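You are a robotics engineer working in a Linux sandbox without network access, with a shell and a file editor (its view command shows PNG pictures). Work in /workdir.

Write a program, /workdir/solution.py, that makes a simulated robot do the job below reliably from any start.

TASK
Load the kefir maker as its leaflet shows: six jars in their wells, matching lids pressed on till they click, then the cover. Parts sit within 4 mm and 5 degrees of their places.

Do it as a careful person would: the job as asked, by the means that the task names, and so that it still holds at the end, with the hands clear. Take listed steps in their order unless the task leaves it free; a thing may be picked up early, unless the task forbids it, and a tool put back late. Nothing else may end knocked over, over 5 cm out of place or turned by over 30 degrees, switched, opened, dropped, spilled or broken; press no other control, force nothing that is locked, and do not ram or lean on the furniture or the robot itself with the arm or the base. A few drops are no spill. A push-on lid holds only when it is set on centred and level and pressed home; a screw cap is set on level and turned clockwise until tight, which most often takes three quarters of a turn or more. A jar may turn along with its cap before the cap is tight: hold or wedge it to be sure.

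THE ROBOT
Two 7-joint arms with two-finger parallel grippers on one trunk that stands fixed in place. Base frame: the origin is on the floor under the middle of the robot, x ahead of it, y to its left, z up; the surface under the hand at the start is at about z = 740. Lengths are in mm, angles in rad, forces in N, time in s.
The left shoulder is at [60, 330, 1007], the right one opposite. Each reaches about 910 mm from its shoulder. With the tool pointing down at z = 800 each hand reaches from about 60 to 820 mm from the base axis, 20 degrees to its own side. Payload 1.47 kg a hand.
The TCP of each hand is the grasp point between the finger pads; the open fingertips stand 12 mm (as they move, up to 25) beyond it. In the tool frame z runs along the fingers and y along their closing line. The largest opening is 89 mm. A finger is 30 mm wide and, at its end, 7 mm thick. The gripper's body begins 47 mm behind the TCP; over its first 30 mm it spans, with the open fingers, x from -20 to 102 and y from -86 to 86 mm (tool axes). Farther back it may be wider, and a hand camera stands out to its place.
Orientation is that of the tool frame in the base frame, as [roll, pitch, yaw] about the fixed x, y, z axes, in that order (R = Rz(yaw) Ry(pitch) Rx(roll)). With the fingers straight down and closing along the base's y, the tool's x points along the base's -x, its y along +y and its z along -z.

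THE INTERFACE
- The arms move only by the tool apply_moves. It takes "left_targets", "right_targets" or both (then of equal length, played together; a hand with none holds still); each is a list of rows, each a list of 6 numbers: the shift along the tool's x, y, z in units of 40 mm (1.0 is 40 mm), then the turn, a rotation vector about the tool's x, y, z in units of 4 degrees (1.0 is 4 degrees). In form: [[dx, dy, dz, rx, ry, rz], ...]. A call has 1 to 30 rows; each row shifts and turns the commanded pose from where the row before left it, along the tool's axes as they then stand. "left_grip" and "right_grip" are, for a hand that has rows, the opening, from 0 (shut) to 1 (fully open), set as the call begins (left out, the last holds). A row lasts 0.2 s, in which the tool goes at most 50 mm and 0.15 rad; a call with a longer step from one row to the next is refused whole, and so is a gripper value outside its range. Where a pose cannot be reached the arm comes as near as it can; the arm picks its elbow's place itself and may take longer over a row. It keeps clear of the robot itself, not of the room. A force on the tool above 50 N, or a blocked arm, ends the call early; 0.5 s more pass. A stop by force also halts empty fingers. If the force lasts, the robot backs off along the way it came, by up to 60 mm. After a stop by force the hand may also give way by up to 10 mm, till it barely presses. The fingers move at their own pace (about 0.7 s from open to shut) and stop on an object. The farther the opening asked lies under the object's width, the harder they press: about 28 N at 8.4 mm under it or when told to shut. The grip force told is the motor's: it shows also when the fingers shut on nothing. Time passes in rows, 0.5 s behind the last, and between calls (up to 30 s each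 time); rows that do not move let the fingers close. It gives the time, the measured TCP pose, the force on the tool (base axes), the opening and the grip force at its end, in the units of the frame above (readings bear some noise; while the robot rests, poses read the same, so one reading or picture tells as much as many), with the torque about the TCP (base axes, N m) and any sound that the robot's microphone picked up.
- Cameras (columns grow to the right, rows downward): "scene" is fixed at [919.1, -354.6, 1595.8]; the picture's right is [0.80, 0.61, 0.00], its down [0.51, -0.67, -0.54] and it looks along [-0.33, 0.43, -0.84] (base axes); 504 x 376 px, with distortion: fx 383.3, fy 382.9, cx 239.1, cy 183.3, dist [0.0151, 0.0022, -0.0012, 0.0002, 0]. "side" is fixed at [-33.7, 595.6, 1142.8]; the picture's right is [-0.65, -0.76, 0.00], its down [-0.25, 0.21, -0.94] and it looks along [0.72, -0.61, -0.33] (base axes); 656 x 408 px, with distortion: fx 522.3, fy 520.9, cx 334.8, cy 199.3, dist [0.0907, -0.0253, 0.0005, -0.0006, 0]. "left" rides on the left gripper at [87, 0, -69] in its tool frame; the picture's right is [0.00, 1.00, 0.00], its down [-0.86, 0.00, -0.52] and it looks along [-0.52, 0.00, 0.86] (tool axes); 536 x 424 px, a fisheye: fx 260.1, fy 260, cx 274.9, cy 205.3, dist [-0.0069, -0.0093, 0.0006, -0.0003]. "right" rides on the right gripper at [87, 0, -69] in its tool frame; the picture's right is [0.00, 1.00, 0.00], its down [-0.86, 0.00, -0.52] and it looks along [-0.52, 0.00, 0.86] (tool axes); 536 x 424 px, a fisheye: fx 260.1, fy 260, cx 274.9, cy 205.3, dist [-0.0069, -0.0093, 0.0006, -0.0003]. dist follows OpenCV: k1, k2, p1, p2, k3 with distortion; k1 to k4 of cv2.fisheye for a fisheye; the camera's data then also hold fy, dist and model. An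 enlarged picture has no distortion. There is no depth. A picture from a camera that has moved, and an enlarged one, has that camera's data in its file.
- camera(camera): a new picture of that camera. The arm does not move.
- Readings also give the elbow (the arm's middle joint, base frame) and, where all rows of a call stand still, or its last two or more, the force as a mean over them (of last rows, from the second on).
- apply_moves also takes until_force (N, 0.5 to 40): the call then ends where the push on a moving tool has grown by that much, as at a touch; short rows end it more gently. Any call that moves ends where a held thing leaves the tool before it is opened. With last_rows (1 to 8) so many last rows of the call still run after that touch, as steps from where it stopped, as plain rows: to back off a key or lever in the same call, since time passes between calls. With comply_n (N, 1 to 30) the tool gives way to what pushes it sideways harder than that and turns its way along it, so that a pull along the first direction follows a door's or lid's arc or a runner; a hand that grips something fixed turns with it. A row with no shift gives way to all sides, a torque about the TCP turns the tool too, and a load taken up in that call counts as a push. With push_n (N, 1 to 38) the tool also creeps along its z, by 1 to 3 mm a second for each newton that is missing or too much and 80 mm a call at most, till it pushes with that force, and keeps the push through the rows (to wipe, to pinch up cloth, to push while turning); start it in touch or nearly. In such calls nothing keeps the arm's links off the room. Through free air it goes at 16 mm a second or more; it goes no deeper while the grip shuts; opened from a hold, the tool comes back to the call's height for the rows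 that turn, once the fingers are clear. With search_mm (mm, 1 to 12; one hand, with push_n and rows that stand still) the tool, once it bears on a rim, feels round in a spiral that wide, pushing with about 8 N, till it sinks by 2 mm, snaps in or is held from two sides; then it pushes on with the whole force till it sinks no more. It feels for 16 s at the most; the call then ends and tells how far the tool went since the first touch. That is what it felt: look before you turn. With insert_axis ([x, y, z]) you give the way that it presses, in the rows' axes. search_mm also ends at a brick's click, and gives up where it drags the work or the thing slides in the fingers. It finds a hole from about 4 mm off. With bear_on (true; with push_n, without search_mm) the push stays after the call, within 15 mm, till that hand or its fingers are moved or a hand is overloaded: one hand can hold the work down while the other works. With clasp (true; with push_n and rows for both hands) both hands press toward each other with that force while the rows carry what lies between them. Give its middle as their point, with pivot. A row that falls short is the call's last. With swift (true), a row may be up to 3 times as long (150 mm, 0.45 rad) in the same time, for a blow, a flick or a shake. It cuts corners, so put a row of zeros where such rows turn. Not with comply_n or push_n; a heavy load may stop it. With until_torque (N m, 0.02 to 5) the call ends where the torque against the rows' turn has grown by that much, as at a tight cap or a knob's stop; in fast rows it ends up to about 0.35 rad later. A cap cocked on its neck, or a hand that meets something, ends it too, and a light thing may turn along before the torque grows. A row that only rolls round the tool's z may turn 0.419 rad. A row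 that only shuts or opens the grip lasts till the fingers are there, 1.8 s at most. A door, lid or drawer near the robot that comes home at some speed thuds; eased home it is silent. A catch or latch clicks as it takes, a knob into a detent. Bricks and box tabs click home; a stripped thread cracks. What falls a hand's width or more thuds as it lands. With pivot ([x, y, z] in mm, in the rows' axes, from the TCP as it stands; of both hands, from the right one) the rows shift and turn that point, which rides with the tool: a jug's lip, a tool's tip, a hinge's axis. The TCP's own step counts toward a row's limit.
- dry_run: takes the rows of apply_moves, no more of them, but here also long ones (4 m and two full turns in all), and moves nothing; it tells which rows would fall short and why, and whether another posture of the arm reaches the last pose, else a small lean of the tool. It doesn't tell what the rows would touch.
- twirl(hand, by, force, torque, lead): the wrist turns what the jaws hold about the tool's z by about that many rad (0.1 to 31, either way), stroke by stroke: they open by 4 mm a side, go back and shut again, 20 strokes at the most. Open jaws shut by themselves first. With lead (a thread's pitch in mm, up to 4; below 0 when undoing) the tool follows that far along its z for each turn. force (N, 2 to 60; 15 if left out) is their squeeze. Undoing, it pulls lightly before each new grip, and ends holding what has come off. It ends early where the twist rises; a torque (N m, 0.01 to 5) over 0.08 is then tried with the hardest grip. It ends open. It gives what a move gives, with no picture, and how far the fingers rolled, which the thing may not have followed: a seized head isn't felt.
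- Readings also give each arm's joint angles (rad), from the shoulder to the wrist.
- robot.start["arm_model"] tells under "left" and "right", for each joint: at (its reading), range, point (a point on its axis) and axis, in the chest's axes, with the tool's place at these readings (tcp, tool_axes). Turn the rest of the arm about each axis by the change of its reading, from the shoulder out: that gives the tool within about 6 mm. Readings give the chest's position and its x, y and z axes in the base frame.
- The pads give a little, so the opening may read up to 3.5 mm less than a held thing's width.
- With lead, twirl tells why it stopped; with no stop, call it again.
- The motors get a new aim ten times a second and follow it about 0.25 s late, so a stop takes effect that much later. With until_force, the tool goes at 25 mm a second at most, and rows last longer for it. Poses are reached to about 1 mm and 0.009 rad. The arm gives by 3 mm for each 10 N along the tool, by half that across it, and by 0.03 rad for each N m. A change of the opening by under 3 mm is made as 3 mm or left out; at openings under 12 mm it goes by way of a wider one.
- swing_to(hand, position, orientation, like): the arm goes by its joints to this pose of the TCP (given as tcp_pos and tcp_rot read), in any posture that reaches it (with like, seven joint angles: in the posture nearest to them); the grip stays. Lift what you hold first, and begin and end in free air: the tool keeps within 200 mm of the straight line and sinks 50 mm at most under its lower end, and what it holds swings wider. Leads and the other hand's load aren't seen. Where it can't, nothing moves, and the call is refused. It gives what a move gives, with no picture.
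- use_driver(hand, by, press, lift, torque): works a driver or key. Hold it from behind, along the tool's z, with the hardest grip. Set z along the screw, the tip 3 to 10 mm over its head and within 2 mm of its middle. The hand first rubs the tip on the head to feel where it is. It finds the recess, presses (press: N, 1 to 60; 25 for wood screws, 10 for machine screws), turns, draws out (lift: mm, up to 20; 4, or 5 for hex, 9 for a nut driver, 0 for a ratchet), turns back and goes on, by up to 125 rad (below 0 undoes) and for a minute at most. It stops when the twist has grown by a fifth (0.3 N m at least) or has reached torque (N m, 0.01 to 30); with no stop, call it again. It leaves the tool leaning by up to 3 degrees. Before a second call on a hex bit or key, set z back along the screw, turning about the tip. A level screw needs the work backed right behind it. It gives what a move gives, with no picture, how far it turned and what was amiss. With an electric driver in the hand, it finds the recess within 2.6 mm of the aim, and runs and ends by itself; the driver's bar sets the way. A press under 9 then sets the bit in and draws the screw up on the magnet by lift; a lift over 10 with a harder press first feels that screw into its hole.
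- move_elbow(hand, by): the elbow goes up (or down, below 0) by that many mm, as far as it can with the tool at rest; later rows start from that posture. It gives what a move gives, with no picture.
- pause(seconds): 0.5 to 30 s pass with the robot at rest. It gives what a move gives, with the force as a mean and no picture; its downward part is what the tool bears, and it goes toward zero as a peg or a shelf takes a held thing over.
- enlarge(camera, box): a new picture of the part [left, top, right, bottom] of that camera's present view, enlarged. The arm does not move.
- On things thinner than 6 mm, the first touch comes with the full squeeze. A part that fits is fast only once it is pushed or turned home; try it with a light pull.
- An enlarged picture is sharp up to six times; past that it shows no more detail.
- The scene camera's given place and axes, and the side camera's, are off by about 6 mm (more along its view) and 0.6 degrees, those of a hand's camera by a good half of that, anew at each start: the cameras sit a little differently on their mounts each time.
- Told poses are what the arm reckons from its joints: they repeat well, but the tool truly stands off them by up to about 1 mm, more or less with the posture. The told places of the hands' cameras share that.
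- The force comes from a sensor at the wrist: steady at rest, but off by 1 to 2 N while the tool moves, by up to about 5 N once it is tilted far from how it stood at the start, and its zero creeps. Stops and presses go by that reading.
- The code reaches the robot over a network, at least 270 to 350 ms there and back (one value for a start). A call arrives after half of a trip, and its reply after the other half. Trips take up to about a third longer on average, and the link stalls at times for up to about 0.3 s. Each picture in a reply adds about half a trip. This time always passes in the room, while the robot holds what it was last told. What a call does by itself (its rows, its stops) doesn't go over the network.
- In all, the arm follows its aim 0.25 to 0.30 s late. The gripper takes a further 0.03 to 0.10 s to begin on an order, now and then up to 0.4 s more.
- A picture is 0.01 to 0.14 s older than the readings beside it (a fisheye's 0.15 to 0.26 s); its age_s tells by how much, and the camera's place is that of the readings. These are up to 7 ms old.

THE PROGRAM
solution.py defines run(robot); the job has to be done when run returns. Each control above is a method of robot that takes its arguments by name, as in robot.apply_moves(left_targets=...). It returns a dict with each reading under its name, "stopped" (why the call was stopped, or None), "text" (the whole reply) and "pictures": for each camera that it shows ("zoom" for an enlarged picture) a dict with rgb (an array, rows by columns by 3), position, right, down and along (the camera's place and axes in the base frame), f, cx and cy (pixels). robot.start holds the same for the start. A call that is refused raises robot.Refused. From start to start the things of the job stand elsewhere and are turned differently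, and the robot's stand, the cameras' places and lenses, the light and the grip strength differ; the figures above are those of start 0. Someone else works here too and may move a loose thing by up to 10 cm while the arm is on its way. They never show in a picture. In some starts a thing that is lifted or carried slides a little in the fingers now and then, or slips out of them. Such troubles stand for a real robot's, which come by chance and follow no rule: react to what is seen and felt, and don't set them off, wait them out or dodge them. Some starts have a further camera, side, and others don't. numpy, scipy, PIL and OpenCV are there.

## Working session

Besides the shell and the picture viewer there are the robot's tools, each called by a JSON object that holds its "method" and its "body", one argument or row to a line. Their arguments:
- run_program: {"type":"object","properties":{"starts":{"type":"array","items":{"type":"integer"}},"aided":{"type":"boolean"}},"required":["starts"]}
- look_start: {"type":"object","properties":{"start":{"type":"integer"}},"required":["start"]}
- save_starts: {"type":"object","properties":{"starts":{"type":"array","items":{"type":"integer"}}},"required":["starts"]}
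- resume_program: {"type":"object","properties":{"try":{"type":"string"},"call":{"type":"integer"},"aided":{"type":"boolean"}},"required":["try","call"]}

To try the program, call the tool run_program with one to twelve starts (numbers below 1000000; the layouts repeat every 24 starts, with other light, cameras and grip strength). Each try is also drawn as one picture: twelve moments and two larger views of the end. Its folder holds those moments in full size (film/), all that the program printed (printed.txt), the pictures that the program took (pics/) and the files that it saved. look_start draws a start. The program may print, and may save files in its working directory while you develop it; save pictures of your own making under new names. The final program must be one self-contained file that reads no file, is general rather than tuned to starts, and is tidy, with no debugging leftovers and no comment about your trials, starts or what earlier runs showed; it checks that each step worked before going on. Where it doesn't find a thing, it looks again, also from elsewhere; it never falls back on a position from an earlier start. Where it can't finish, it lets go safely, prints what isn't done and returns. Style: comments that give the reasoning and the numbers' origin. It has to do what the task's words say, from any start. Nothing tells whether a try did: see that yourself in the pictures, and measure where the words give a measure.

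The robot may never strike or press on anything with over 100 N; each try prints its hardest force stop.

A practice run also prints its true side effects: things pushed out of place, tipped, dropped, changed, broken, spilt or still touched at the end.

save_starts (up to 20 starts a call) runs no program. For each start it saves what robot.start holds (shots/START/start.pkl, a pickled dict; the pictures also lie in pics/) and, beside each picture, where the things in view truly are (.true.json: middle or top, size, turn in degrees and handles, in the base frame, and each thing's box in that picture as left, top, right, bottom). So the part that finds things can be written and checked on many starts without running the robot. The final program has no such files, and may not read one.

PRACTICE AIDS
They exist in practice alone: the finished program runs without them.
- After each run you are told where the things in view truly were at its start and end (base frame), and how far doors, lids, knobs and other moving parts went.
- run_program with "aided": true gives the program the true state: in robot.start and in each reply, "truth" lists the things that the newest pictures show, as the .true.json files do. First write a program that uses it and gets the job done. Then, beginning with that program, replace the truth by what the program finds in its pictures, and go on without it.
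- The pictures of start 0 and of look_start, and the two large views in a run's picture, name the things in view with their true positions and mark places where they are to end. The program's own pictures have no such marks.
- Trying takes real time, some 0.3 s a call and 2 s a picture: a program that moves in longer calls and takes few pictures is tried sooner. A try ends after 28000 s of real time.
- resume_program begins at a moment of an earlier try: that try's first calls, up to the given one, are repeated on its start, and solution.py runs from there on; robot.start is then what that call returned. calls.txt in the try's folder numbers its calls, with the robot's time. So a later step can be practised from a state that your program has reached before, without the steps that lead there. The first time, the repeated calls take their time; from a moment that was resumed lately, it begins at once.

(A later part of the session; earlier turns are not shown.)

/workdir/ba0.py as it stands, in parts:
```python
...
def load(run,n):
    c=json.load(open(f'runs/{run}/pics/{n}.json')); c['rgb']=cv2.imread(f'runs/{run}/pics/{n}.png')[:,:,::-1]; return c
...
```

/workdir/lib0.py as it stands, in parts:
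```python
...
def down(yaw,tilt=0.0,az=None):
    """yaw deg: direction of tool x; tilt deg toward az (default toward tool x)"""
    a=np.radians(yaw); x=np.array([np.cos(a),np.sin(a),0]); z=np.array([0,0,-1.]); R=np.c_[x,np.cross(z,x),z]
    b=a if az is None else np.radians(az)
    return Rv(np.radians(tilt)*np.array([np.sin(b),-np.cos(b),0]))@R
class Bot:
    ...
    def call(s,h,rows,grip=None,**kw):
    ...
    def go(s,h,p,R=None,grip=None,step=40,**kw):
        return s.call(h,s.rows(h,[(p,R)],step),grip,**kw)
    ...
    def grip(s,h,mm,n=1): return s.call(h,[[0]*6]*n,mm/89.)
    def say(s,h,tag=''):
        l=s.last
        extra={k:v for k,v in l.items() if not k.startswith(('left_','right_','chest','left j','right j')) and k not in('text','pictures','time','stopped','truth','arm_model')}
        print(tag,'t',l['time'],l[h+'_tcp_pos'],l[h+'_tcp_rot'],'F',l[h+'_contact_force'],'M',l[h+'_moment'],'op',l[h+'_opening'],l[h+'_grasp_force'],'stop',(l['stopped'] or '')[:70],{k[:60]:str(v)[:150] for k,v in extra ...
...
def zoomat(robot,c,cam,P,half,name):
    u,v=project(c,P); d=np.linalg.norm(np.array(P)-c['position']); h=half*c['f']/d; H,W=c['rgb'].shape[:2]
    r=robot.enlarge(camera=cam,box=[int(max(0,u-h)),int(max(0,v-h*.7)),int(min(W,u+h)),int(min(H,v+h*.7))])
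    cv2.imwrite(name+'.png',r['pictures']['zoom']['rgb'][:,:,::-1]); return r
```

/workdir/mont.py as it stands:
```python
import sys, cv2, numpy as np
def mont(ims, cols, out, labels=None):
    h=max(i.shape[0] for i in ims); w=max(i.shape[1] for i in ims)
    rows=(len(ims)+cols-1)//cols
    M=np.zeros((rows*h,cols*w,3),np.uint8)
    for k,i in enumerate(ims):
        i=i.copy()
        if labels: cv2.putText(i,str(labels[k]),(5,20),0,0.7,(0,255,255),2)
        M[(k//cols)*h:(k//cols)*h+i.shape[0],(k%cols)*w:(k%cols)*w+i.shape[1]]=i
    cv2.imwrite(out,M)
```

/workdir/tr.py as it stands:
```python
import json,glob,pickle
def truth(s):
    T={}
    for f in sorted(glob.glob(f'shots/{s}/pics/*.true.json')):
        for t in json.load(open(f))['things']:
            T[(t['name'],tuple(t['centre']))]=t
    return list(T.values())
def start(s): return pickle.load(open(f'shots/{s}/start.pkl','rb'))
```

{"method": "run_program", "body": {
  "starts": [0],
  "aided": true
}}

```text
start 0: the program ran to its end; ended at 98 s after 61 calls; force stops 0; side effects: none; picture: runs/006_start0/film.png
truly, at the start (base frame, mm): kefir maker middle [453.0, 19.0, 767.0], turned -178.0 degrees; kefir maker cover middle [790.0, 205.0, 782.0], turned -90.0 degrees; cherry kefir jar middle [826.0, -3.0, 775.0], turned -71.0 degrees; cherry kefir jar middle [562.0, -140.0, 775.0], turned 139.0 degrees; plain kefir jar middle [636.0, -19.0, 775.0], turned -172.0 degrees; plain kefir jar middle [633.0, -258.0, 775.0], turned 27.0 degrees; apricot kefir jar middle [794.0, -197.0, 775.0], turned 32.0 degrees; apricot kefir jar middle [665.0, -115.0, 775.0], turned -81.0 degrees; kefir jar lid middle [385.0, 202.0, 747.0], turned -66.0 degrees; kefir jar lid middle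 [652.0, 173.0, 747.0], turned 99.0 degrees; kefir jar lid middle [482.0, 164.0, 747.0], turned -180.0 degrees; kefir jar lid middle [649.0, 280.0, 747.0], turned -3.0 degrees; kefir jar lid middle [562.0, 243.0, 747.0], turned 92.0 degrees; kefir jar lid middle [638.0, 78.0, 747.0], turned 18.0 degrees; corner post middle [510.0, -362.0, 797.0], turned -90.0 degrees; corner post middle [510.0, -404.0, 797.0], turned -90.0 degrees
truly, at the end (base frame, mm): kefir maker middle [454.0, 18.0, 767.0], turned -178.0 degrees; kefir maker cover middle [795.0, 202.0, 782.0], turned -93.0 degrees; cherry kefir jar middle [826.0, -3.0, 775.0], turned -71.0 degrees; cherry kefir jar middle [528.0, -16.0, 793.0], turned 139.0 degrees; plain kefir jar middle [636.0, -19.0, 775.0], turned -172.0 degrees; plain kefir jar middle [633.0, -258.0, 775.0], turned 27.0 degrees; apricot kefir jar middle [794.0, -197.0, 775.0], turned 32.0 degrees; apricot kefir jar middle [665.0, -115.0, 775.0], turned -81.0 degrees; kefir jar lid middle [528.0, -16.0, 825.0], turned -65.0 degrees; kefir jar lid middle [652.0, 173.0, 747.0], turned 99.0 degrees; kefir jar lid middle [482.0, 164.0, 747.0], turned -180.0 degrees; kefir jar lid middle [649.0, 280.0, 747.0], turned -3.0 degrees; kefir jar lid middle [562.0, 243.0, 747.0], turned 92.0 degrees; kefir jar lid middle [638.0, 78.0, 747.0], turned 18.0 degrees; corner post middle [510.0, -362.0, 797.0], turned -90.0 degrees; corner post middle [510.0, -404.0, 797.0], turned -90.0 degrees
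t 48.2 [526.5, -14.0, 842.5] [-3.14, 0.0, -2.355] F [-1.3, 0.5, 5.9] M [0.03, 0.01, 0.0] op 53.7 28.1 stop  
p2 t 49.5 [526.8, -14.2, 842.5] [-3.14, 0.0, -2.355] F [-0.9, -0.1, 6.7] M [0.04, 0.04, 0.0] op 53.7 28.2 stop  
p3 t 50.8 [527.0, -14.3, 842.4] [-3.138, 0.0, -2.355] F [-2.3, 0.5, 9.8] M [0.09, 0.08, 0.0] op 53.7 27.5 stop  
p4 t 52.1 [527.1, -14.5, 842.4] [-3.138, 0.0, -2.355] F [-3.1, 1.5, 11.6] M [0.06, 0.11, -0.02] op 53.7 27.9 stop  
p5 t 53.4 [527.3, -14.7, 842.4] [-3.138, -0.002, -2.356] F [-4.5, 2.2, 14.9] M [0.12, 0.15, -0.02] op 53.7 28.0 stop  
p6 t 54.7 [527.5, -14.6, 842.3] [-3.136, -0.002, -2.356] F [-4.0, 1.7, 15.8] M [0.1, 0.18, -0.02] op 53.7 27.3 stop  
p7 t 56.0 [527.6, -14.8, 842.2] [-3.135, 0.0, -2.354] F [-4.3, 3.0, 18.4] M [0.13, 0.16, -0.03] op 53.7 27.7 stop  
p8 t 57.4 [527.3, -14.9, 841.4] [-3.137, -0.002, -2.355] F [-6.3, 3.1, 19.6] M [0.14, 0.18, 0.0] op 53.7 28.4 stop  {'heard': 'snap'}
p9 t 58.7 [527.6, -15.0, 841.3] [-3.137, -0.002, -2.355] F [-6.6, 3.7, 22.3] M [0.17, 0.27, 0.0] op 53.7 27.3 stop  
p10 t 60.0 [527.9, -15.3, 841.2] [-3.137, -0.002, -2.355] F [-7.0, 4.1, 23.7] M [0.19, 0.33, -0.01] op 53.7 27.6 stop  
p11 t 61.3 [528.0, -15.4, 841.1] [-3.133, 0.0, -2.354] F [-6.2, 4.4, 25.8] M [0.14, 0.25, -0.04] op 53.7 27.7 stop  
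   truth [([528.0, -16.0, 793.0], 0, 139.0, [758.0, 829.0]), ([528.0, -16.0, 825.0], 0, -65.0, [817.0, 832.0])]
open t 64.0 [527.9, -15.3, 841.2] [-3.135, 0.0, -2.354] F [-0.1, -0.1, 0.3] M [0.01, 0.0, -0.01] op 65.6 0.1 stop  
   truth [([528.0, -16.0, 793.0], 0, 139.0, [758.0, 829.0]), ([528.0, -16.0, 825.0], 0, -65.0, [817.0, 832.0])]
overknob t 70.6 [790.5, 204.8, 899.5] [3.14, -0.258, -0.264] F [0.3, 0.3, 0.7] M [-0.01, 0.05, -0.02] op 53.7 0.0 stop  
atknob t 74.4 [790.5, 204.7, 827.0] [3.14, -0.258, -0.265] F [0.2, -0.3, 0.4] M [0.09, 0.04, 0.01] op 53.7 0.1 stop  
gripped t 76.2 [790.7, 204.8, 827.6] [-3.141, -0.26, -0.265] F [0.0, 0.2, 0.7] M [-0.12, 0.14, -0.02] op 27.5 28.1 stop  
lifted t 79.3 [790.4, 204.4, 901.9] [3.14, -0.26, -0.265] F [0.2, -0.4, 0.2] M [0.08, 0.04, 0.01] op 0.0 22.2 stop  
over t 84.5 [452.2, 19.3, 949.6] [-3.136, -0.262, -1.801] F [-0.1, -0.5, 0.0] M [0.09, 0.03, -0.01] op 0.0 22.1 stop  
low t 88.3 [452.6, 19.8, 889.7] [-3.136, -0.262, -1.801] F [-0.1, -0.6, 0.0] M [0.09, 0.01, -0.01] op 0.0 22.5 stop  
   truth []
down t 92.8 [452.3, 19.3, 860.0] [-3.136, -0.262, -1.801] F [-0.1, -0.5, 0.3] M [0.08, 0.02, 0.0] op 0.0 21.9 stop  
   truth []
   truth []
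```

```bash
cd /workdir; cut -c1-230 runs/006_start0/printed.txt | sed -n 1,19p; grep -n 'lifted' -B2 runs/006_start0/printed.txt | tail -3 | cut -c1-300; python3 -c "
from mont import *
import glob
f=['runs/006_start0/%s.png'%n for n in 'j0 j1 j2 l0 l1 l2 l3 c0 s0 s1 s2 c1'.split()]
mont([cv2.resize(cv2.imread(g),None,fx=.75 if 's' not in g[-6:] else .61,fy=.75 if 's' not in g[-6:] else .61,interpolation=cv2.INTER_AREA) for g in f],4,'v/a.png',[g[-6:-4] for g in f])
"
```

```text
atjar t 6.4 [562.0, -140.2, 808.4] [-3.138, 0.002, 2.356] F [0.1, -0.3, 0.0] M [0.03, 0.01, 0.01] op 75.9 0.1 stop  
gripped t 8.2 [562.0, -139.9, 808.7] [-3.136, 0.002, 2.356] F [0.3, 0.0, 0.1] M [0.0, 0.04, 0.01] op 52.1 27.2 stop  
lifted t 10.7 [561.7, -140.1, 890.3] [-3.138, 0.0, 2.358] F [0.3, 0.1, -1.7] M [-0.01, 0.04, 0.0] op 51.6 28.1 stop  
[np.float64(526.2125214266649), np.float64(-14.465306010107355)]
over t 13.6 [526.8, -15.2, 885.1] [-3.138, 0.0, 2.358] F [0.1, -0.3, -2.1] M [0.04, 0.01, 0.0] op 51.6 27.7 stop  
low t 15.4 [525.9, -15.3, 867.7] [-3.138, 0.0, 2.356] F [-0.1, 0.2, -1.9] M [-0.03, -0.02, 0.0] op 51.6 27.5 stop  
in t 19.0 [526.7, -14.9, 826.8] [-3.138, 0.0, 2.356] F [0.1, -0.2, -2.0] M [0.03, 0.02, 0.01] op 51.6 27.7 stop stopped in row 13 (right hand): the force on the tool changed by as mu 
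   truth [([526.0, -15.0, 794.0], 0, 139.0, [758.0, 829.0])]
open t 20.8 [526.9, -14.6, 826.9] [-3.138, 0.0, 2.356] F [0.2, -0.4, -0.1] M [0.05, 0.04, 0.01] op 64.0 0.1 stop  
   truth [([526.0, -15.0, 793.0], 0, 139.0, [758.0, 829.0])]
atlid t 30.8 [384.7, 203.0, 764.2] [3.14, 0.0, -2.355] F [-0.4, -0.2, 0.2] M [0.04, -0.04, -0.01] op 70.7 0.1 stop  
gripped t 32.9 [384.7, 202.9, 764.5] [3.142, 0.0, -2.355] F [-0.3, -0.3, 0.5] M [0.05, -0.03, 0.0] op 53.7 28.0 stop  
over t 39.1 [525.7, -13.8, 879.6] [3.142, 0.0, -2.355] F [-0.1, -0.4, 0.0] M [0.07, 0.01, -0.01] op 53.7 27.8 stop  
low t 41.2 [525.7, -13.5, 859.7] [3.14, 0.0, -2.355] F [-0.3, -0.1, 0.1] M [0.04, -0.04, 0.01] op 53.7 28.0 stop  
touch t 45.0 [526.0, -13.6, 842.8] [3.142, 0.0, -2.355] F [0.1, -1.0, 0.6] M [0.03, -0.03, 0.0] op 53.7 27.4 stop stopped in row 11 (left hand): the force on the tool changed by as muc 
   truth [([526.0, -15.0, 794.0], 0, 139.0, [758.0, 829.0]), ([526.0, -14.0, 826.0], 0, -66.0, [818.0, 833.0])]
p0 t 46.9 [526.2, -13.9, 842.6] [3.142, 0.0, -2.355] F [-0.3, -0.3, 2.3] M [0.02, 0.01, 0.0] op 53.7 27.8 stop  
p1 t 48.2 [526.5, -14.0, 842.5] [-3.14, 0.0, -2.355] F [-1.3, 0.5, 5.9] M [0.03, 0.01, 0.0] op 53.7 28.1 stop  
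p2 t 49.5 [526.8, -14.2, 842.5] [-3.14, 0.0, -2.355] F [-0.9, -0.1, 6.7] M [0.04, 0.04, 0.0] op 53.7 28.2 stop  
33-atknob t 74.4 [790.5, 204.7, 827.0] [3.14, -0.258, -0.265] F [0.2, -0.3, 0.4] M [0.09, 0.04, 0.01] op 53.7 0.1 stop  
34-gripped t 76.2 [790.7, 204.8, 827.6] [-3.141, -0.26, -0.265] F [0.0, 0.2, 0.7] M [-0.12, 0.14, -0.02] op 27.5 28.1 stop  
35:lifted t 79.3 [790.4, 204.4, 901.9] [3.14, -0.26, -0.265] F [0.2, -0.4, 0.2] M [0.08, 0.04, 0.01] op 0.0 22.2 stop  
```

View /workdir/v/a.png

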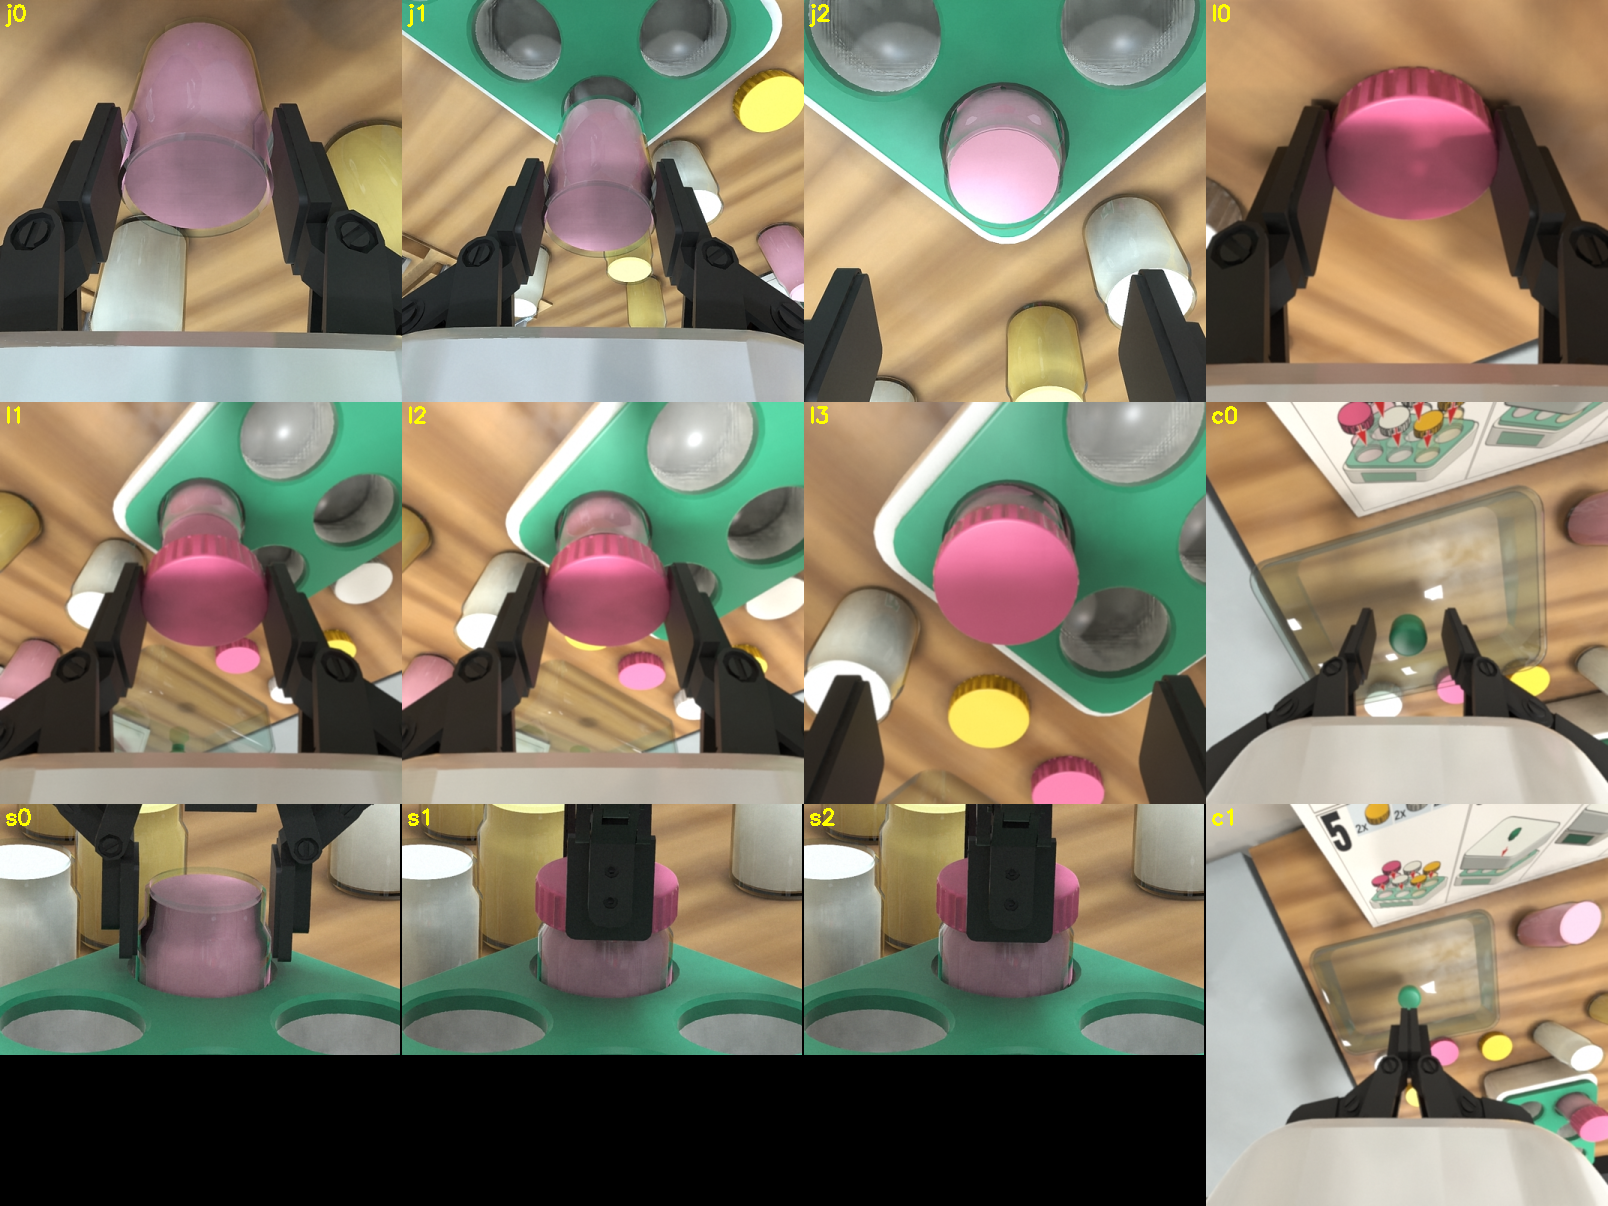

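```bash
cd /workdir; tail -18 runs/006_start0/calls.txt; cat > exp4.py <<'E'
def run(robot):
    b=Bot(robot); h='left'; b.say(h,'start')
    def hz(h,name,box=[165,170,385,390]):
        r=robot.enlarge(camera=h,box=box); cv2.imwrite(name+'.png',r['pictures']['zoom']['rgb'][:,:,::-1]); return r
    def tru(r,key):
        print('   truth',[(t['centre'],t['tilt'],t['yaw'],t['foot_top_z']) for t in r['truth'] if key in t['name']])
    side=robot.camera(camera='side')['pictures']['side']
    K=[790,205]; R=down(345,15)
    r=zoomat(robot,side,'side',K+[820],70,'s0')
    for z in (835,850,870,890,910,950):
        b.go(h,K+[z],R,step=20); b.say(h,'lift'); tru(b.last,'cover')
        if z in (850,890): r=zoomat(robot,side,'side',K+[z-20],140,'s%d'%z);tru(r,'cover')
    hz(h,'c1',[75,40,475,390])
    R2=down(345-88,15)
    b.go(h,[453,19,950],R2); b.say(h,'over'); hz(h,'c2',[75,40,475,390])
    b.go(h,[453,19,890],R2,step=10,until_force=5); b.say(h,'low'); r=hz(h,'c3',[75,40,475,390]);tru(r,'cover')
    b.go(h,[453,19,860],R2,step=2,until_force=6); b.say(h,'down'); r=zoomat(robot,side,'side',[453,19,810],150,'s3'); tru(r,'cover')
    b.grip(h,60); b.go(h,[453,19,980],R2,step=20); r=hz(h,'c4',[75,40,475,390]); tru(r,'cover')
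E
cat lib0.py exp4.py > solution.py
```

```text
44 66.3 s enlarge
45 70.6 s apply_moves
46 74.4 s apply_moves
47 74.7 s enlarge
48 76.2 s apply_moves
49 78.0 s apply_moves
50 79.3 s apply_moves
51 79.7 s enlarge
52 83.2 s apply_moves
53 84.5 s apply_moves
54 84.8 s enlarge
55 88.3 s apply_moves
56 88.7 s enlarge
57 92.8 s apply_moves
58 93.1 s enlarge
59 94.8 s apply_moves
60 97.2 s apply_moves
61 97.5 s enlarge
```

{"method": "resume_program", "body": {
  "try": "runs/006_start0",
  "call": 48,
  "aided": true
}}

```text
start 0: the program ran to its end; ended at 105 s after 20 calls; force stops 0; side effects: none; picture: runs/007_start0/film.png
truly, at the start (base frame, mm): kefir maker middle [453.0, 19.0, 767.0], turned -178.0 degrees; kefir maker cover middle [790.0, 205.0, 782.0], turned -90.0 degrees; cherry kefir jar middle [826.0, -3.0, 775.0], turned -71.0 degrees; cherry kefir jar middle [562.0, -140.0, 775.0], turned 139.0 degrees; plain kefir jar middle [636.0, -19.0, 775.0], turned -172.0 degrees; plain kefir jar middle [633.0, -258.0, 775.0], turned 27.0 degrees; apricot kefir jar middle [794.0, -197.0, 775.0], turned 32.0 degrees; apricot kefir jar middle [665.0, -115.0, 775.0], turned -81.0 degrees; kefir jar lid middle [385.0, 202.0, 747.0], turned -66.0 degrees; kefir jar lid middle [652.0, 173.0, 747.0], turned 99.0 degrees; kefir jar lid middle [482.0, 164.0, 747.0], turned -180.0 degrees; kefir jar lid middle [649.0, 280.0, 747.0], turned -3.0 degrees; kefir jar lid middle [562.0, 243.0, 747.0], turned 92.0 degrees; kefir jar lid middle [638.0, 78.0, 747.0], turned 18.0 degrees; corner post middle [510.0, -362.0, 797.0], turned -90.0 degrees; corner post middle [510.0, -404.0, 797.0], turned -90.0 degrees
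truly, at the end (base frame, mm): kefir maker middle [454.0, 18.0, 767.0], turned -178.0 degrees; kefir maker cover middle [789.0, 206.0, 782.0], turned -89.0 degrees; cherry kefir jar middle [826.0, -3.0, 775.0], turned -71.0 degrees; cherry kefir jar middle [528.0, -16.0, 793.0], turned 139.0 degrees; plain kefir jar middle [636.0, -19.0, 775.0], turned -172.0 degrees; plain kefir jar middle [633.0, -258.0, 775.0], turned 27.0 degrees; apricot kefir jar middle [794.0, -197.0, 775.0], turned 32.0 degrees; apricot kefir jar middle [665.0, -115.0, 775.0], turned -81.0 degrees; kefir jar lid middle [528.0, -16.0, 825.0], turned -65.0 degrees; kefir jar lid middle [652.0, 173.0, 747.0], turned 99.0 degrees; kefir jar lid middle [482.0, 164.0, 747.0], turned -180.0 degrees; kefir jar lid middle [649.0, 280.0, 747.0], turned -3.0 degrees; kefir jar lid middle [562.0, 243.0, 747.0], turned 92.0 degrees; kefir jar lid middle [638.0, 78.0, 747.0], turned 18.0 degrees; corner post middle [510.0, -362.0, 797.0], turned -90.0 degrees; corner post middle [510.0, -404.0, 797.0], turned -90.0 degrees
start t 76.2 [790.7, 204.7, 827.5] [-3.141, -0.26, -0.265] F [0.0, 0.2, 0.7] M [-0.12, 0.14, -0.02] op 27.5 27.8 stop  
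lift t 79.3 [789.7, 205.3, 835.1] [3.141, -0.26, -0.258] F [0.0, -0.3, -1.6] M [0.08, 0.02, 0.0] op 27.5 27.8 stop  
   truth [([789.0, 205.0, 789.0], 0, -90.0, [747.0, 831.0])]
lift t 81.1 [789.7, 205.4, 851.1] [3.141, -0.26, -0.258] F [0.0, -0.1, 0.8] M [0.05, 0.04, 0.01] op 0.0 22.0 stop stopped in row 1 (left hand): the held thing left the tool; the comman 
   truth [([789.0, 206.0, 782.0], 0, -89.0, [740.0, 824.0])]
   truth [([789.0, 206.0, 782.0], 0, -89.0, [740.0, 824.0])]
lift t 82.8 [789.9, 204.7, 864.7] [3.141, -0.259, -0.258] F [0.3, -0.5, 0.2] M [0.1, 0.06, 0.02] op 0.0 22.3 stop stopped in row 1 (left hand): the held thing left the tool; the comman 
   truth [([789.0, 206.0, 782.0], 0, -89.0, [740.0, 824.0])]
lift t 84.9 [789.1, 204.9, 888.5] [3.141, -0.26, -0.258] F [-0.1, -0.1, 0.1] M [0.04, 0.01, 0.0] op 0.0 22.3 stop  
   truth [([789.0, 206.0, 782.0], 0, -89.0, [740.0, 824.0])]
   truth [([789.0, 206.0, 782.0], 0, -89.0, [740.0, 824.0])]
lift t 86.7 [789.8, 204.8, 909.8] [3.141, -0.262, -0.258] F [-0.2, -0.2, 0.3] M [0.05, 0.0, 0.0] op 0.0 22.7 stop  
   truth [([789.0, 206.0, 782.0], 0, -89.0, [740.0, 824.0])]
lift t 88.0 [789.2, 205.3, 948.8] [3.141, -0.26, -0.258] F [-0.1, -0.5, -0.1] M [0.11, -0.01, 0.01] op 0.0 22.8 stop  
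   truth [([789.0, 206.0, 782.0], 0, -89.0, [740.0, 824.0])]
over t 91.7 [452.3, 18.6, 948.3] [-3.135, -0.262, -1.798] F [-0.2, -0.6, 0.4] M [0.1, 0.01, 0.0] op 0.0 22.7 stop  
low t 95.5 [452.6, 18.7, 888.2] [-3.139, -0.262, -1.796] F [-0.3, -0.5, 0.2] M [0.08, -0.02, 0.01] op 0.0 22.0 stop  
   truth [([789.0, 206.0, 782.0], 0, -89.0, [740.0, 824.0])]
down t 100.0 [452.7, 18.7, 858.4] [-3.139, -0.262, -1.796] F [-0.3, -0.4, 0.1] M [0.09, 0.0, 0.01] op 0.0 22.3 stop  
   truth [([789.0, 206.0, 782.0], 0, -89.0, [740.0, 824.0])]
   truth [([789.0, 206.0, 782.0], 0, -89.0, [740.0, 824.0])]
```

```bash
cd /workdir; cp runs/007_start0/s0.png v/a.png; python3 - <<'E'
s=open('exp4.py').read()
s=s.replace("""    hz(h,'c1',""","""        if b.last[h+'_opening']<5: break
    b.go(h,K+[880],R,grip=.6); b.go(h,K+[880],R); b.go(h,K+[828],R,step=10,until_force=5); b.say(h,'again'); b.grip(h,0); b.say(h,'gripped')
    for z in (835,850,870,890,910,950):
        b.go(h,K+[z],R,step=20); b.say(h,'lift'); tru(b.last,'cover')
    hz(h,'c1',""")
open('exp4.py','w').write(s)
E
cat lib0.py exp4.py > solution.py
```

```text
(no output)
```

View /workdir/v/a.png

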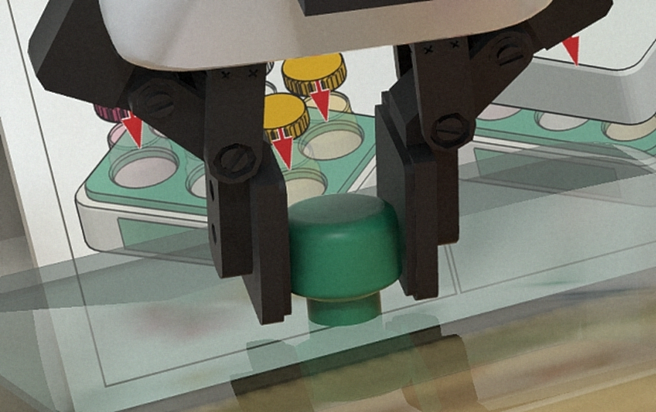

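{"method": "resume_program", "body": {
  "try": "runs/006_start0",
  "call": 48,
  "aided": true
}}

```text
start 0: the program ran to its end; ended at 116 s after 30 calls; force stops 0; side effects: none; picture: runs/008_start0/film.png
truly, at the start (base frame, mm): kefir maker middle [453.0, 19.0, 767.0], turned -178.0 degrees; kefir maker cover middle [790.0, 205.0, 782.0], turned -90.0 degrees; cherry kefir jar middle [826.0, -3.0, 775.0], turned -71.0 degrees; cherry kefir jar middle [562.0, -140.0, 775.0], turned 139.0 degrees; plain kefir jar middle [636.0, -19.0, 775.0], turned -172.0 degrees; plain kefir jar middle [633.0, -258.0, 775.0], turned 27.0 degrees; apricot kefir jar middle [794.0, -197.0, 775.0], turned 32.0 degrees; apricot kefir jar middle [665.0, -115.0, 775.0], turned -81.0 degrees; kefir jar lid middle [385.0, 202.0, 747.0], turned -66.0 degrees; kefir jar lid middle [652.0, 173.0, 747.0], turned 99.0 degrees; kefir jar lid middle [482.0, 164.0, 747.0], turned -180.0 degrees; kefir jar lid middle [649.0, 280.0, 747.0], turned -3.0 degrees; kefir jar lid middle [562.0, 243.0, 747.0], turned 92.0 degrees; kefir jar lid middle [638.0, 78.0, 747.0], turned 18.0 degrees; corner post middle [510.0, -362.0, 797.0], turned -90.0 degrees; corner post middle [510.0, -404.0, 797.0], turned -90.0 degrees
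truly, at the end (base frame, mm): kefir maker middle [454.0, 18.0, 767.0], turned -178.0 degrees; kefir maker cover middle [455.0, 20.0, 829.0], turned -178.0 degrees; cherry kefir jar middle [826.0, -3.0, 775.0], turned -71.0 degrees; cherry kefir jar middle [528.0, -16.0, 793.0], turned 139.0 degrees; plain kefir jar middle [636.0, -19.0, 775.0], turned -172.0 degrees; plain kefir jar middle [633.0, -258.0, 775.0], turned 27.0 degrees; apricot kefir jar middle [794.0, -197.0, 775.0], turned 32.0 degrees; apricot kefir jar middle [665.0, -115.0, 775.0], turned -81.0 degrees; kefir jar lid middle [528.0, -16.0, 825.0], turned -65.0 degrees; kefir jar lid middle [652.0, 173.0, 747.0], turned 99.0 degrees; kefir jar lid middle [482.0, 164.0, 747.0], turned -180.0 degrees; kefir jar lid middle [649.0, 280.0, 747.0], turned -3.0 degrees; kefir jar lid middle [562.0, 243.0, 747.0], turned 92.0 degrees; kefir jar lid middle [638.0, 78.0, 747.0], turned 18.0 degrees; corner post middle [510.0, -362.0, 797.0], turned -90.0 degrees; corner post middle [510.0, -404.0, 797.0], turned -90.0 degrees
890.2] [3.141, -0.26, -0.258] F [-0.3, 0.0, -1.1] M [0.03, -0.04, 0.0] op 27.5 27.8 stop  
   truth [([789.0, 205.0, 844.0], 0, -90.0, [802.0, 887.0])]
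   truth [([789.0, 205.0, 844.0], 0, -90.0, [802.0, 886.0])]
lift t 84.8 [789.7, 205.3, 909.7] [3.141, -0.26, -0.258] F [0.1, -0.4, -1.3] M [0.07, 0.05, 0.01] op 27.5 28.2 stop  
   truth [([789.0, 205.0, 864.0], 0, -90.0, [822.0, 906.0])]
lift t 86.1 [789.4, 205.3, 949.8] [3.141, -0.26, -0.258] F [0.2, -0.3, -1.5] M [0.06, 0.04, -0.01] op 27.5 27.7 stop  
   truth [([789.0, 205.0, 904.0], 0, -90.0, [862.0, 946.0])]
again t 91.6 [790.1, 204.7, 827.4] [3.141, -0.26, -0.258] F [0.0, -0.4, 0.2] M [0.09, 0.02, 0.02] op 53.7 0.0 stop  
gripped t 93.7 [790.2, 205.3, 828.1] [3.141, -0.26, -0.258] F [0.0, -0.2, 0.2] M [-0.04, 0.06, -0.01] op 27.5 27.5 stop  
lift t 94.8 [790.2, 204.6, 834.4] [3.141, -0.26, -0.257] F [0.1, -0.3, -1.4] M [0.07, 0.02, -0.02] op 27.5 28.0 stop  
   truth [([784.0, 206.0, 788.0], 0, -91.0, [746.0, 830.0])]
lift t 95.9 [789.7, 204.8, 849.0] [-3.14, -0.26, -0.259] F [0.2, -0.3, -1.5] M [0.08, 0.03, 0.0] op 27.5 28.5 stop  
   truth [([784.0, 206.0, 803.0], 0, -91.0, [761.0, 845.0])]
lift t 97.1 [790.3, 205.3, 869.8] [-3.141, -0.26, -0.257] F [0.0, -0.3, -1.2] M [0.07, 0.0, 0.0] op 27.5 28.1 stop  
   truth [([784.0, 207.0, 824.0], 0, -91.0, [781.0, 866.0])]
lift t 98.3 [789.2, 205.6, 888.0] [3.142, -0.257, -0.257] F [-0.2, -0.3, -1.6] M [0.09, -0.01, 0.02] op 27.5 28.0 stop  
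   truth [([783.0, 207.0, 842.0], 0, -91.0, [800.0, 884.0])]
lift t 99.5 [789.9, 205.5, 909.6] [3.141, -0.26, -0.256] F [-0.2, -0.4, -1.3] M [0.06, -0.01, 0.01] op 27.5 27.3 stop  
   truth [([784.0, 207.0, 864.0], 0, -91.0, [821.0, 906.0])]
lift t 100.8 [790.4, 204.9, 949.8] [-3.14, -0.26, -0.256] F [0.2, -0.3, -1.8] M [0.07, 0.04, 0.0] op 27.5 28.4 stop  
   truth [([784.0, 206.0, 904.0], 0, -91.0, [862.0, 946.0])]
over t 104.5 [452.8, 18.1, 949.3] [-3.136, -0.262, -1.794] F [-0.3, -0.4, -1.7] M [0.06, 0.02, 0.01] op 27.5 27.8 stop  
low t 108.3 [453.9, 18.5, 888.9] [-3.136, -0.263, -1.79] F [-0.1, -0.6, -1.6] M [0.09, 0.02, 0.0] op 27.5 28.2 stop  
   truth [([455.0, 24.0, 843.0], 0, -178.0, [800.0, 885.0])]
down t 110.9 [453.5, 18.2, 881.6] [-3.136, -0.262, -1.792] F [0.1, -0.4, -1.6] M [0.06, 0.05, 0.0] op 27.5 28.1 stop stopped in row 6 (left hand): the force on the tool changed by as much 
   truth [([455.0, 23.0, 836.0], 1, -178.0, [792.0, 880.0])]
   truth [([455.0, 20.0, 829.0], 0, -178.0, [787.0, 871.0])]
```

```bash
cd /workdir; sed -n 17,26p runs/006_start0/calls.txt; cat > exp5.py <<'E'
def run(robot):
    b=Bot(robot); h='left'; b.say(h,'start'); R=down(225)
    def tru(r,near=[526,-14]):
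        print('   truth',[(t['name'][-5:],t['centre'],t['tilt']) for t in r['truth'] if np.hypot(*(np.array(t['centre'][:2])-near))<30 or t['name']=='kefir maker'])
    w=np.array([526.2,-14.8])
    for d in ([0,0],[1.5,0],[2.5,0],[3.5,0],[5,0],[0,0],[0,2],[0,3],[0,4.5]):
        q=list(w+(R@np.r_[d,0])[:2])
        b.go(h,q+[858],R,step=10); b.go(h,q+[835],R,step=2,until_force=4); b.say(h,'touch %s'%d); tru(b.last)
        b.go(h,list(b.cmd[h][0][:2])+[858],R,step=10)
    q=list(w+(R@np.r_[1.5,0,0])[:2])
    b.go(h,q+[858],R,step=10); b.go(h,q+[835],R,step=2,until_force=4); b.say(h,'touch'); tru(b.last)
    b.go(h,q+[815],R,step=2,until_force=24); b.say(h,'press'); tru(b.last); print(b.last['text'][-500:])
    b.call(h,[[0]*6]*2); b.say(h,'rest'); tru(b.last)
    b.go(h,q+[850],R,step=4);b.call(h,[[0]*6]*2); b.say(h,'pull'); tru(b.last)
E
cat lib0.py exp5.py > solution.py
```

```text
17 28.7 s apply_moves
18 30.8 s apply_moves
19 32.9 s apply_moves
20 33.2 s enlarge
21 35.7 s apply_moves
22 38.0 s apply_moves
23 39.1 s apply_moves
24 39.5 s enlarge
25 41.2 s apply_moves
26 41.6 s enlarge
```

{"method": "resume_program", "body": {
  "try": "runs/006_start0",
  "call": 23,
  "aided": true
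}}

```text
start 0: the program ran to its end; ended at 92 s after 33 calls; force stops 0; side effects: km lid0 is still touched; picture: runs/009_start0/film.png
truly, at the start (base frame, mm): kefir maker middle [453.0, 19.0, 767.0], turned -178.0 degrees; kefir maker cover middle [790.0, 205.0, 782.0], turned -90.0 degrees; cherry kefir jar middle [826.0, -3.0, 775.0], turned -71.0 degrees; cherry kefir jar middle [562.0, -140.0, 775.0], turned 139.0 degrees; plain kefir jar middle [636.0, -19.0, 775.0], turned -172.0 degrees; plain kefir jar middle [633.0, -258.0, 775.0], turned 27.0 degrees; apricot kefir jar middle [794.0, -197.0, 775.0], turned 32.0 degrees; apricot kefir jar middle [665.0, -115.0, 775.0], turned -81.0 degrees; kefir jar lid middle [385.0, 202.0, 747.0], turned -66.0 degrees; kefir jar lid middle [652.0, 173.0, 747.0], turned 99.0 degrees; kefir jar lid middle [482.0, 164.0, 747.0], turned -180.0 degrees; kefir jar lid middle [649.0, 280.0, 747.0], turned -3.0 degrees; kefir jar lid middle [562.0, 243.0, 747.0], turned 92.0 degrees; kefir jar lid middle [638.0, 78.0, 747.0], turned 18.0 degrees; corner post middle [510.0, -362.0, 797.0], turned -90.0 degrees; corner post middle [510.0, -404.0, 797.0], turned -90.0 degrees
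truly, at the end (base frame, mm): kefir maker middle [453.0, 18.0, 767.0], turned -178.0 degrees; kefir maker cover middle [790.0, 205.0, 782.0], turned -90.0 degrees; cherry kefir jar middle [826.0, -3.0, 775.0], turned -71.0 degrees; cherry kefir jar middle [525.0, -16.0, 801.0], turned 138.0 degrees; plain kefir jar middle [636.0, -19.0, 775.0], turned -172.0 degrees; plain kefir jar middle [633.0, -258.0, 775.0], turned 27.0 degrees; apricot kefir jar middle [794.0, -197.0, 775.0], turned 32.0 degrees; apricot kefir jar middle [665.0, -115.0, 775.0], turned -81.0 degrees; kefir jar lid middle [524.0, -16.0, 832.0], turned -65.0 degrees; kefir jar lid middle [652.0, 173.0, 747.0], turned 99.0 degrees; kefir jar lid middle [482.0, 164.0, 747.0], turned -180.0 degrees; kefir jar lid middle [649.0, 280.0, 747.0], turned -3.0 degrees; kefir jar lid middle [562.0, 243.0, 747.0], turned 92.0 degrees; kefir jar lid middle [638.0, 78.0, 747.0], turned 18.0 degrees; corner post middle [510.0, -362.0, 797.0], turned -90.0 degrees; corner post middle [510.0, -404.0, 797.0], turned -90.0 degrees
.142, 0.0, -2.355] F [1.0, -1.3, 1.4] M [0.01, -0.03, 0.0] op 53.7 27.7 stop stopped in row 11 (left hand): the force on the tool changed by as muc 
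   truth [('maker', [453.0, 19.0, 767.0], 0), ('r jar', [526.0, -15.0, 794.0], 1), ('r lid', [525.0, -14.0, 826.0], 0)]
touch [0, 3] t 75.8 [523.7, -12.5, 853.4] [3.14, 0.0, -2.355] F [0.2, -0.3, 0.4] M [0.05, 0.04, -0.01] op 53.7 27.7 stop stopped in row 5 (left hand): the force on the tool changed by as much 
   truth [('maker', [453.0, 19.0, 767.0], 0), ('r jar', [526.0, -15.0, 793.0], 0), ('r lid', [523.0, -13.0, 837.0], 0)]
touch [0, 4.5] t 80.0 [522.5, -12.2, 853.4] [3.14, 0.0, -2.355] F [-0.1, 0.2, 0.9] M [0.0, 0.01, -0.01] op 53.7 28.2 stop stopped in row 6 (left hand): the force on the tool changed by as much 
   truth [('maker', [453.0, 19.0, 767.0], 0), ('r jar', [526.0, -15.0, 793.0], 0), ('r lid', [522.0, -13.0, 837.0], 0)]
touch t 85.4 [525.9, -15.5, 842.8] [3.14, 0.0, -2.355] F [0.4, 0.0, 1.0] M [0.07, 0.0, 0.0] op 53.7 27.7 stop stopped in row 11 (left hand): the force on the tool changed by as muc 
   truth [('maker', [453.0, 19.0, 767.0], 0), ('r jar', [526.0, -16.0, 794.0], 0), ('r lid', [526.0, -16.0, 826.0], 0)]
press t 88.1 [526.2, -15.3, 841.7] [3.142, 0.0, -2.355] F [0.1, 0.4, 1.0] M [0.06, 0.08, -0.02] op 53.7 27.5 stop stopped in row 9 (left hand): the force on the tool changed by as much {'heard': 'snap'}
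   truth [('maker', [453.0, 18.0, 767.0], 0), ('r jar', [526.0, -16.0, 794.0], 0), ('r lid', [526.0, -16.0, 825.0], 0)]
04, 0.01]
right_opening: 88.8
right_grasp_force: 0.1
right_joint angles: [1.244, -0.829, -0.874, 2.353, -0.613, 1.426, -2.478]
right_elbow: [35.9, -526.1, 1230.1]
left joints allow a turn about the tool's z of: [1.396, -5.411]
chest position: [-0.0, -0.1, 1006.8]
chest axes: [[1.0, 0.0, 0.0], [0.0, 1.0, 0.0], [0.0, 0.0, 1.0]]
heard: snap
stopped in row 9 (left hand): the force on the tool changed by as much as was asked; the commanded pose now lies on the row's line, as far along as the tool got
rest t 89.4 [524.9, -15.2, 841.6] [-3.138, 0.002, -2.353] F [1.3, -0.2, 0.2] M [0.04, -0.06, 0.01] op 53.7 27.8 stop  
   truth [('maker', [453.0, 18.0, 767.0], 0), ('r jar', [525.0, -16.0, 794.0], 1), ('r lid', [525.0, -16.0, 825.0], 0)]
pull t 92.3 [524.5, -15.6, 848.5] [-3.138, 0.006, -2.353] F [2.4, 1.0, -2.8] M [0.11, -0.11, 0.01] op 53.7 27.5 stop  
   truth [('maker', [453.0, 18.0, 767.0], 0), ('r jar', [525.0, -16.0, 801.0], 1), ('r lid', [524.0, -16.0, 832.0], 1)]
```

```bash
cd /workdir; cut -c1-100 runs/009_start0/printed.txt | head -15
```

```text
start t 39.1 [525.6, -13.9, 879.4] [-3.141, 0.0, -2.354] F [-0.1, -0.4, 0.0] M [0.07, 0.01, -0.01] o
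touch [0, 0] t 43.9 [526.9, -14.8, 842.6] [-3.141, 0.0, -2.354] F [-0.2, 0.2, 0.6] M [0.02, 0.01, 0.
   truth [('maker', [453.0, 19.0, 767.0], 0), ('r jar', [526.0, -15.0, 793.0], 0), ('r lid', [527.0,
touch [1.5, 0] t 48.4 [525.2, -15.8, 851.7] [3.14, 0.0, -2.363] F [0.3, 0.1, 0.3] M [0.06, -0.01, -0
   truth [('maker', [453.0, 19.0, 767.0], 0), ('r jar', [526.0, -15.0, 793.0], 0), ('r lid', [525.0,
touch [2.5, 0] t 52.4 [524.7, -15.9, 851.8] [3.14, 0.0, -2.354] F [0.0, 0.1, 0.3] M [0.02, 0.0, -0.0
   truth [('maker', [453.0, 19.0, 767.0], 0), ('r jar', [526.0, -15.0, 793.0], 0), ('r lid', [524.0,
touch [3.5, 0] t 56.7 [523.9, -18.1, 853.2] [3.14, 0.0, -2.354] F [0.1, -0.4, 0.5] M [0.09, 0.01, 0.
   truth [('maker', [453.0, 19.0, 767.0], 0), ('r jar', [526.0, -15.0, 793.0], 0), ('r lid', [523.0,
touch [5, 0] t 60.7 [522.3, -18.1, 853.3] [3.14, 0.0, -2.354] F [-0.2, 0.3, 0.6] M [-0.02, -0.02, 0.
   truth [('maker', [453.0, 19.0, 767.0], 0), ('r jar', [526.0, -15.0, 793.0], 0), ('r lid', [522.0,
touch [0, 0] t 65.9 [526.2, -14.7, 842.6] [-3.134, -0.002, -2.363] F [0.2, -0.2, 0.7] M [0.03, 0.05,
   truth [('maker', [453.0, 19.0, 767.0], 0), ('r jar', [526.0, -15.0, 793.0], 0), ('r lid', [526.0,
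touch [0, 2] t 71.4 [525.4, -13.6, 842.9] [3.142, 0.0, -2.355] F [1.0, -1.3, 1.4] M [0.01, -0.03, 0.
   truth [('maker', [453.0, 19.0, 767.0], 0), ('r jar', [526.0, -15.0, 794.0], 1), ('r lid', [525.0,
```

```bash
cd /workdir; python3 - <<'E'
from tr import *
from lib0 import *
for s in range(0,24,2):
    d=start(s); o=''
    for h in('left','right'):
        c=d['pictures'][h]; R=Rot.from_euler('xyz',d[h+'_tcp_rot']).as_matrix()
        o+=' %s %s f %.1f %.1f %.1f %s|'%(R.T@(c['position']-d[h+'_tcp_pos']),(R.T@c['along']*100),c['f'],c['cx'],c['cy'],c['rgb'].shape[:2])
    print(s,o)
E
```

```text
0  [ 86.    -1.92 -69.8 ] [-51.83   0.    85.52] f 260.1 274.9 205.3 (424, 536)| [ 85.9    1.27 -69.7 ] [-51.87  -0.04  85.5 ] f 260.1 274.9 205.3 (424, 536)|
2  [ 86.7   -1.88 -69.7 ] [-51.69   0.12  85.6 ] f 260.1 274.9 205.3 (424, 536)| [ 85.6    0.86 -69.5 ] [-51.74   0.11  85.58] f 260.1 274.9 205.3 (424, 536)|
4  [ 88.44   0.57 -69.62] [-51.76   0.05  85.56] f 260.1 274.9 205.3 (424, 536)| [ 85.99  -1.21 -69.46] [-51.71  -0.03  85.59] f 260.1 274.9 205.3 (424, 536)|
6  [ 84.97  -1.47 -66.57] [-51.71   0.15  85.59] f 260.1 274.9 205.3 (424, 536)| [ 85.5    0.45 -69.8 ] [-51.75   0.1   85.58] f 260.1 274.9 205.3 (424, 536)|
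8  [ 88.5    0.21 -69.5 ] [-51.72   0.05  85.58] f 260.1 274.9 205.3 (424, 536)| [ 86.    -1.36 -69.9 ] [-51.69   0.06  85.61] f 260.1 274.9 205.3 (424, 536)|
10  [ 87.14  -1.71 -69.73] [-51.93  -0.01  85.47] f 260.1 274.9 205.3 (424, 536)| [ 85.8    0.81 -69.7 ] [-51.9    0.13  85.48] f 260.1 274.9 205.3 (424, 536)|
12  [ 86.9    1.17 -69.5 ] [-51.86  -0.02  85.51] f 260.1 274.9 205.3 (424, 536)| [ 87.36  -0.8  -69.77] [-51.73  -0.01  85.57] f 260.1 274.9 205.3 (424, 536)|
14  [ 87.2   -1.29 -69.5 ] [-51.82  -0.03  85.52] f 260.1 274.9 205.3 (424, 536)| [ 85.8    0.51 -69.5 ] [-51.85  -0.05  85.51] f 260.1 274.9 205.3 (424, 536)|
16  [ 85.4    0.81 -68.8 ] [-51.6   -0.05  85.66] f 260.1 274.9 205.3 (424, 536)| [ 87.76  -0.37 -69.58] [-51.66  -0.12  85.61] f 260.1 274.9 205.3 (424, 536)|
18  [ 88.    -0.69 -69.5 ] [-51.74   0.03  85.57] f 260.1 274.9 205.3 (424, 536)| [ 85.5   -0.22 -69.3 ] [-51.64  -0.09  85.63] f 260.1 274.9 205.3 (424, 536)|
20  [ 85.3    0.49 -70.  ] [-51.61   0.07  85.65] f 260.1 274.9 205.3 (424, 536)| [ 88.04   0.25 -69.72] [-51.74   0.01  85.58] f 260.1 274.9 205.3 (424, 536)|
22  [ 87.8    0.89 -69.8 ] [-51.7    0.01  85.6 ] f 260.1 274.9 205.3 (424, 536)| [ 86.46  -1.02 -69.57] [-51.65  -0.11  85.62] f 260.1 274.9 205.3 (424, 536)|
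```

```bash
cd /workdir; python3 - <<'E'
from ba0 import *
import re
L=[l for l in open('runs/005_start0/printed.txt') if l.startswith('view')]
N='006 014 019 024 028 038 046 051 056 060'.split()
for l,n in zip(L,N):
    p,r=[eval(x) for x in re.findall(r'\[[^\]]*\]',l)[:2]]
    c=load('005_start0',n+'_zoom'); R=Rot.from_euler('xyz',r).as_matrix()
    Rc=np.c_[c['right'],c['down'],c['along']]; a=np.arctan2(.5175,.8557)
    N0=np.array([[0,1,0],[-np.cos(a),0,-np.sin(a)],[-np.sin(a),0,np.cos(a)]]).T
    print(n,p,R.T@(np.array(c['position'])-p),np.array(c['position'])-p-R@[87,0,-69],Rot.from_matrix(R.T@Rc@N0.T).as_rotvec()*1000)
E
```

```text
006 [425.9, 18.4, 913.6] [ 85.97   1.2  -69.57] [1.04 1.2  0.57] [ 1.39 -2.35 -1.76]
014 [429.7, 60.9, 948.2] [ 87.44   1.36 -69.53] [0.96 1.06 0.53] [-0.93 -2.08 -1.1 ]
019 [461.1, 32.7, 897.5] [ 88.43  -0.09 -69.82] [0.64 1.29 0.81] [-1.83  0.4  -1.94]
024 [489.8, 18.8, 931.2] [ 87.44  -1.52 -69.62] [0.44 1.52 0.63] [-1.19  2.93 -2.04]
028 [461.7, 4.5, 896.9] [ 85.8   -0.98 -69.65] [0.25 1.53 0.66] [ 1.32  2.55 -1.68]
038 [425.5, 19.8, 913.8] [ 86.    -1.54 -69.7 ] [ 1.   -1.54  0.7 ] [ 1.06 -0.81 -0.8 ]
046 [430.0, -22.3, 948.8] [ 88.16  -1.26 -69.55] [ 0.51 -1.64  0.55] [ 1.92 -0.49 -1.53]
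051 [461.3, 4.8, 896.6] [ 88.41   0.47 -69.57] [ 0.3  -1.46  0.56] [ 2.09  1.9  -1.32]
056 [490.3, 18.7, 930.9] [ 87.33   1.7  -69.53] [ 0.34 -1.7   0.53] [-1.28  2.31 -0.13]
060 [462.0, 34.0, 897.1] [ 85.28   1.07 -69.57] [ 0.06 -2.02  0.57] [-1.84  0.54 -1.11]
```

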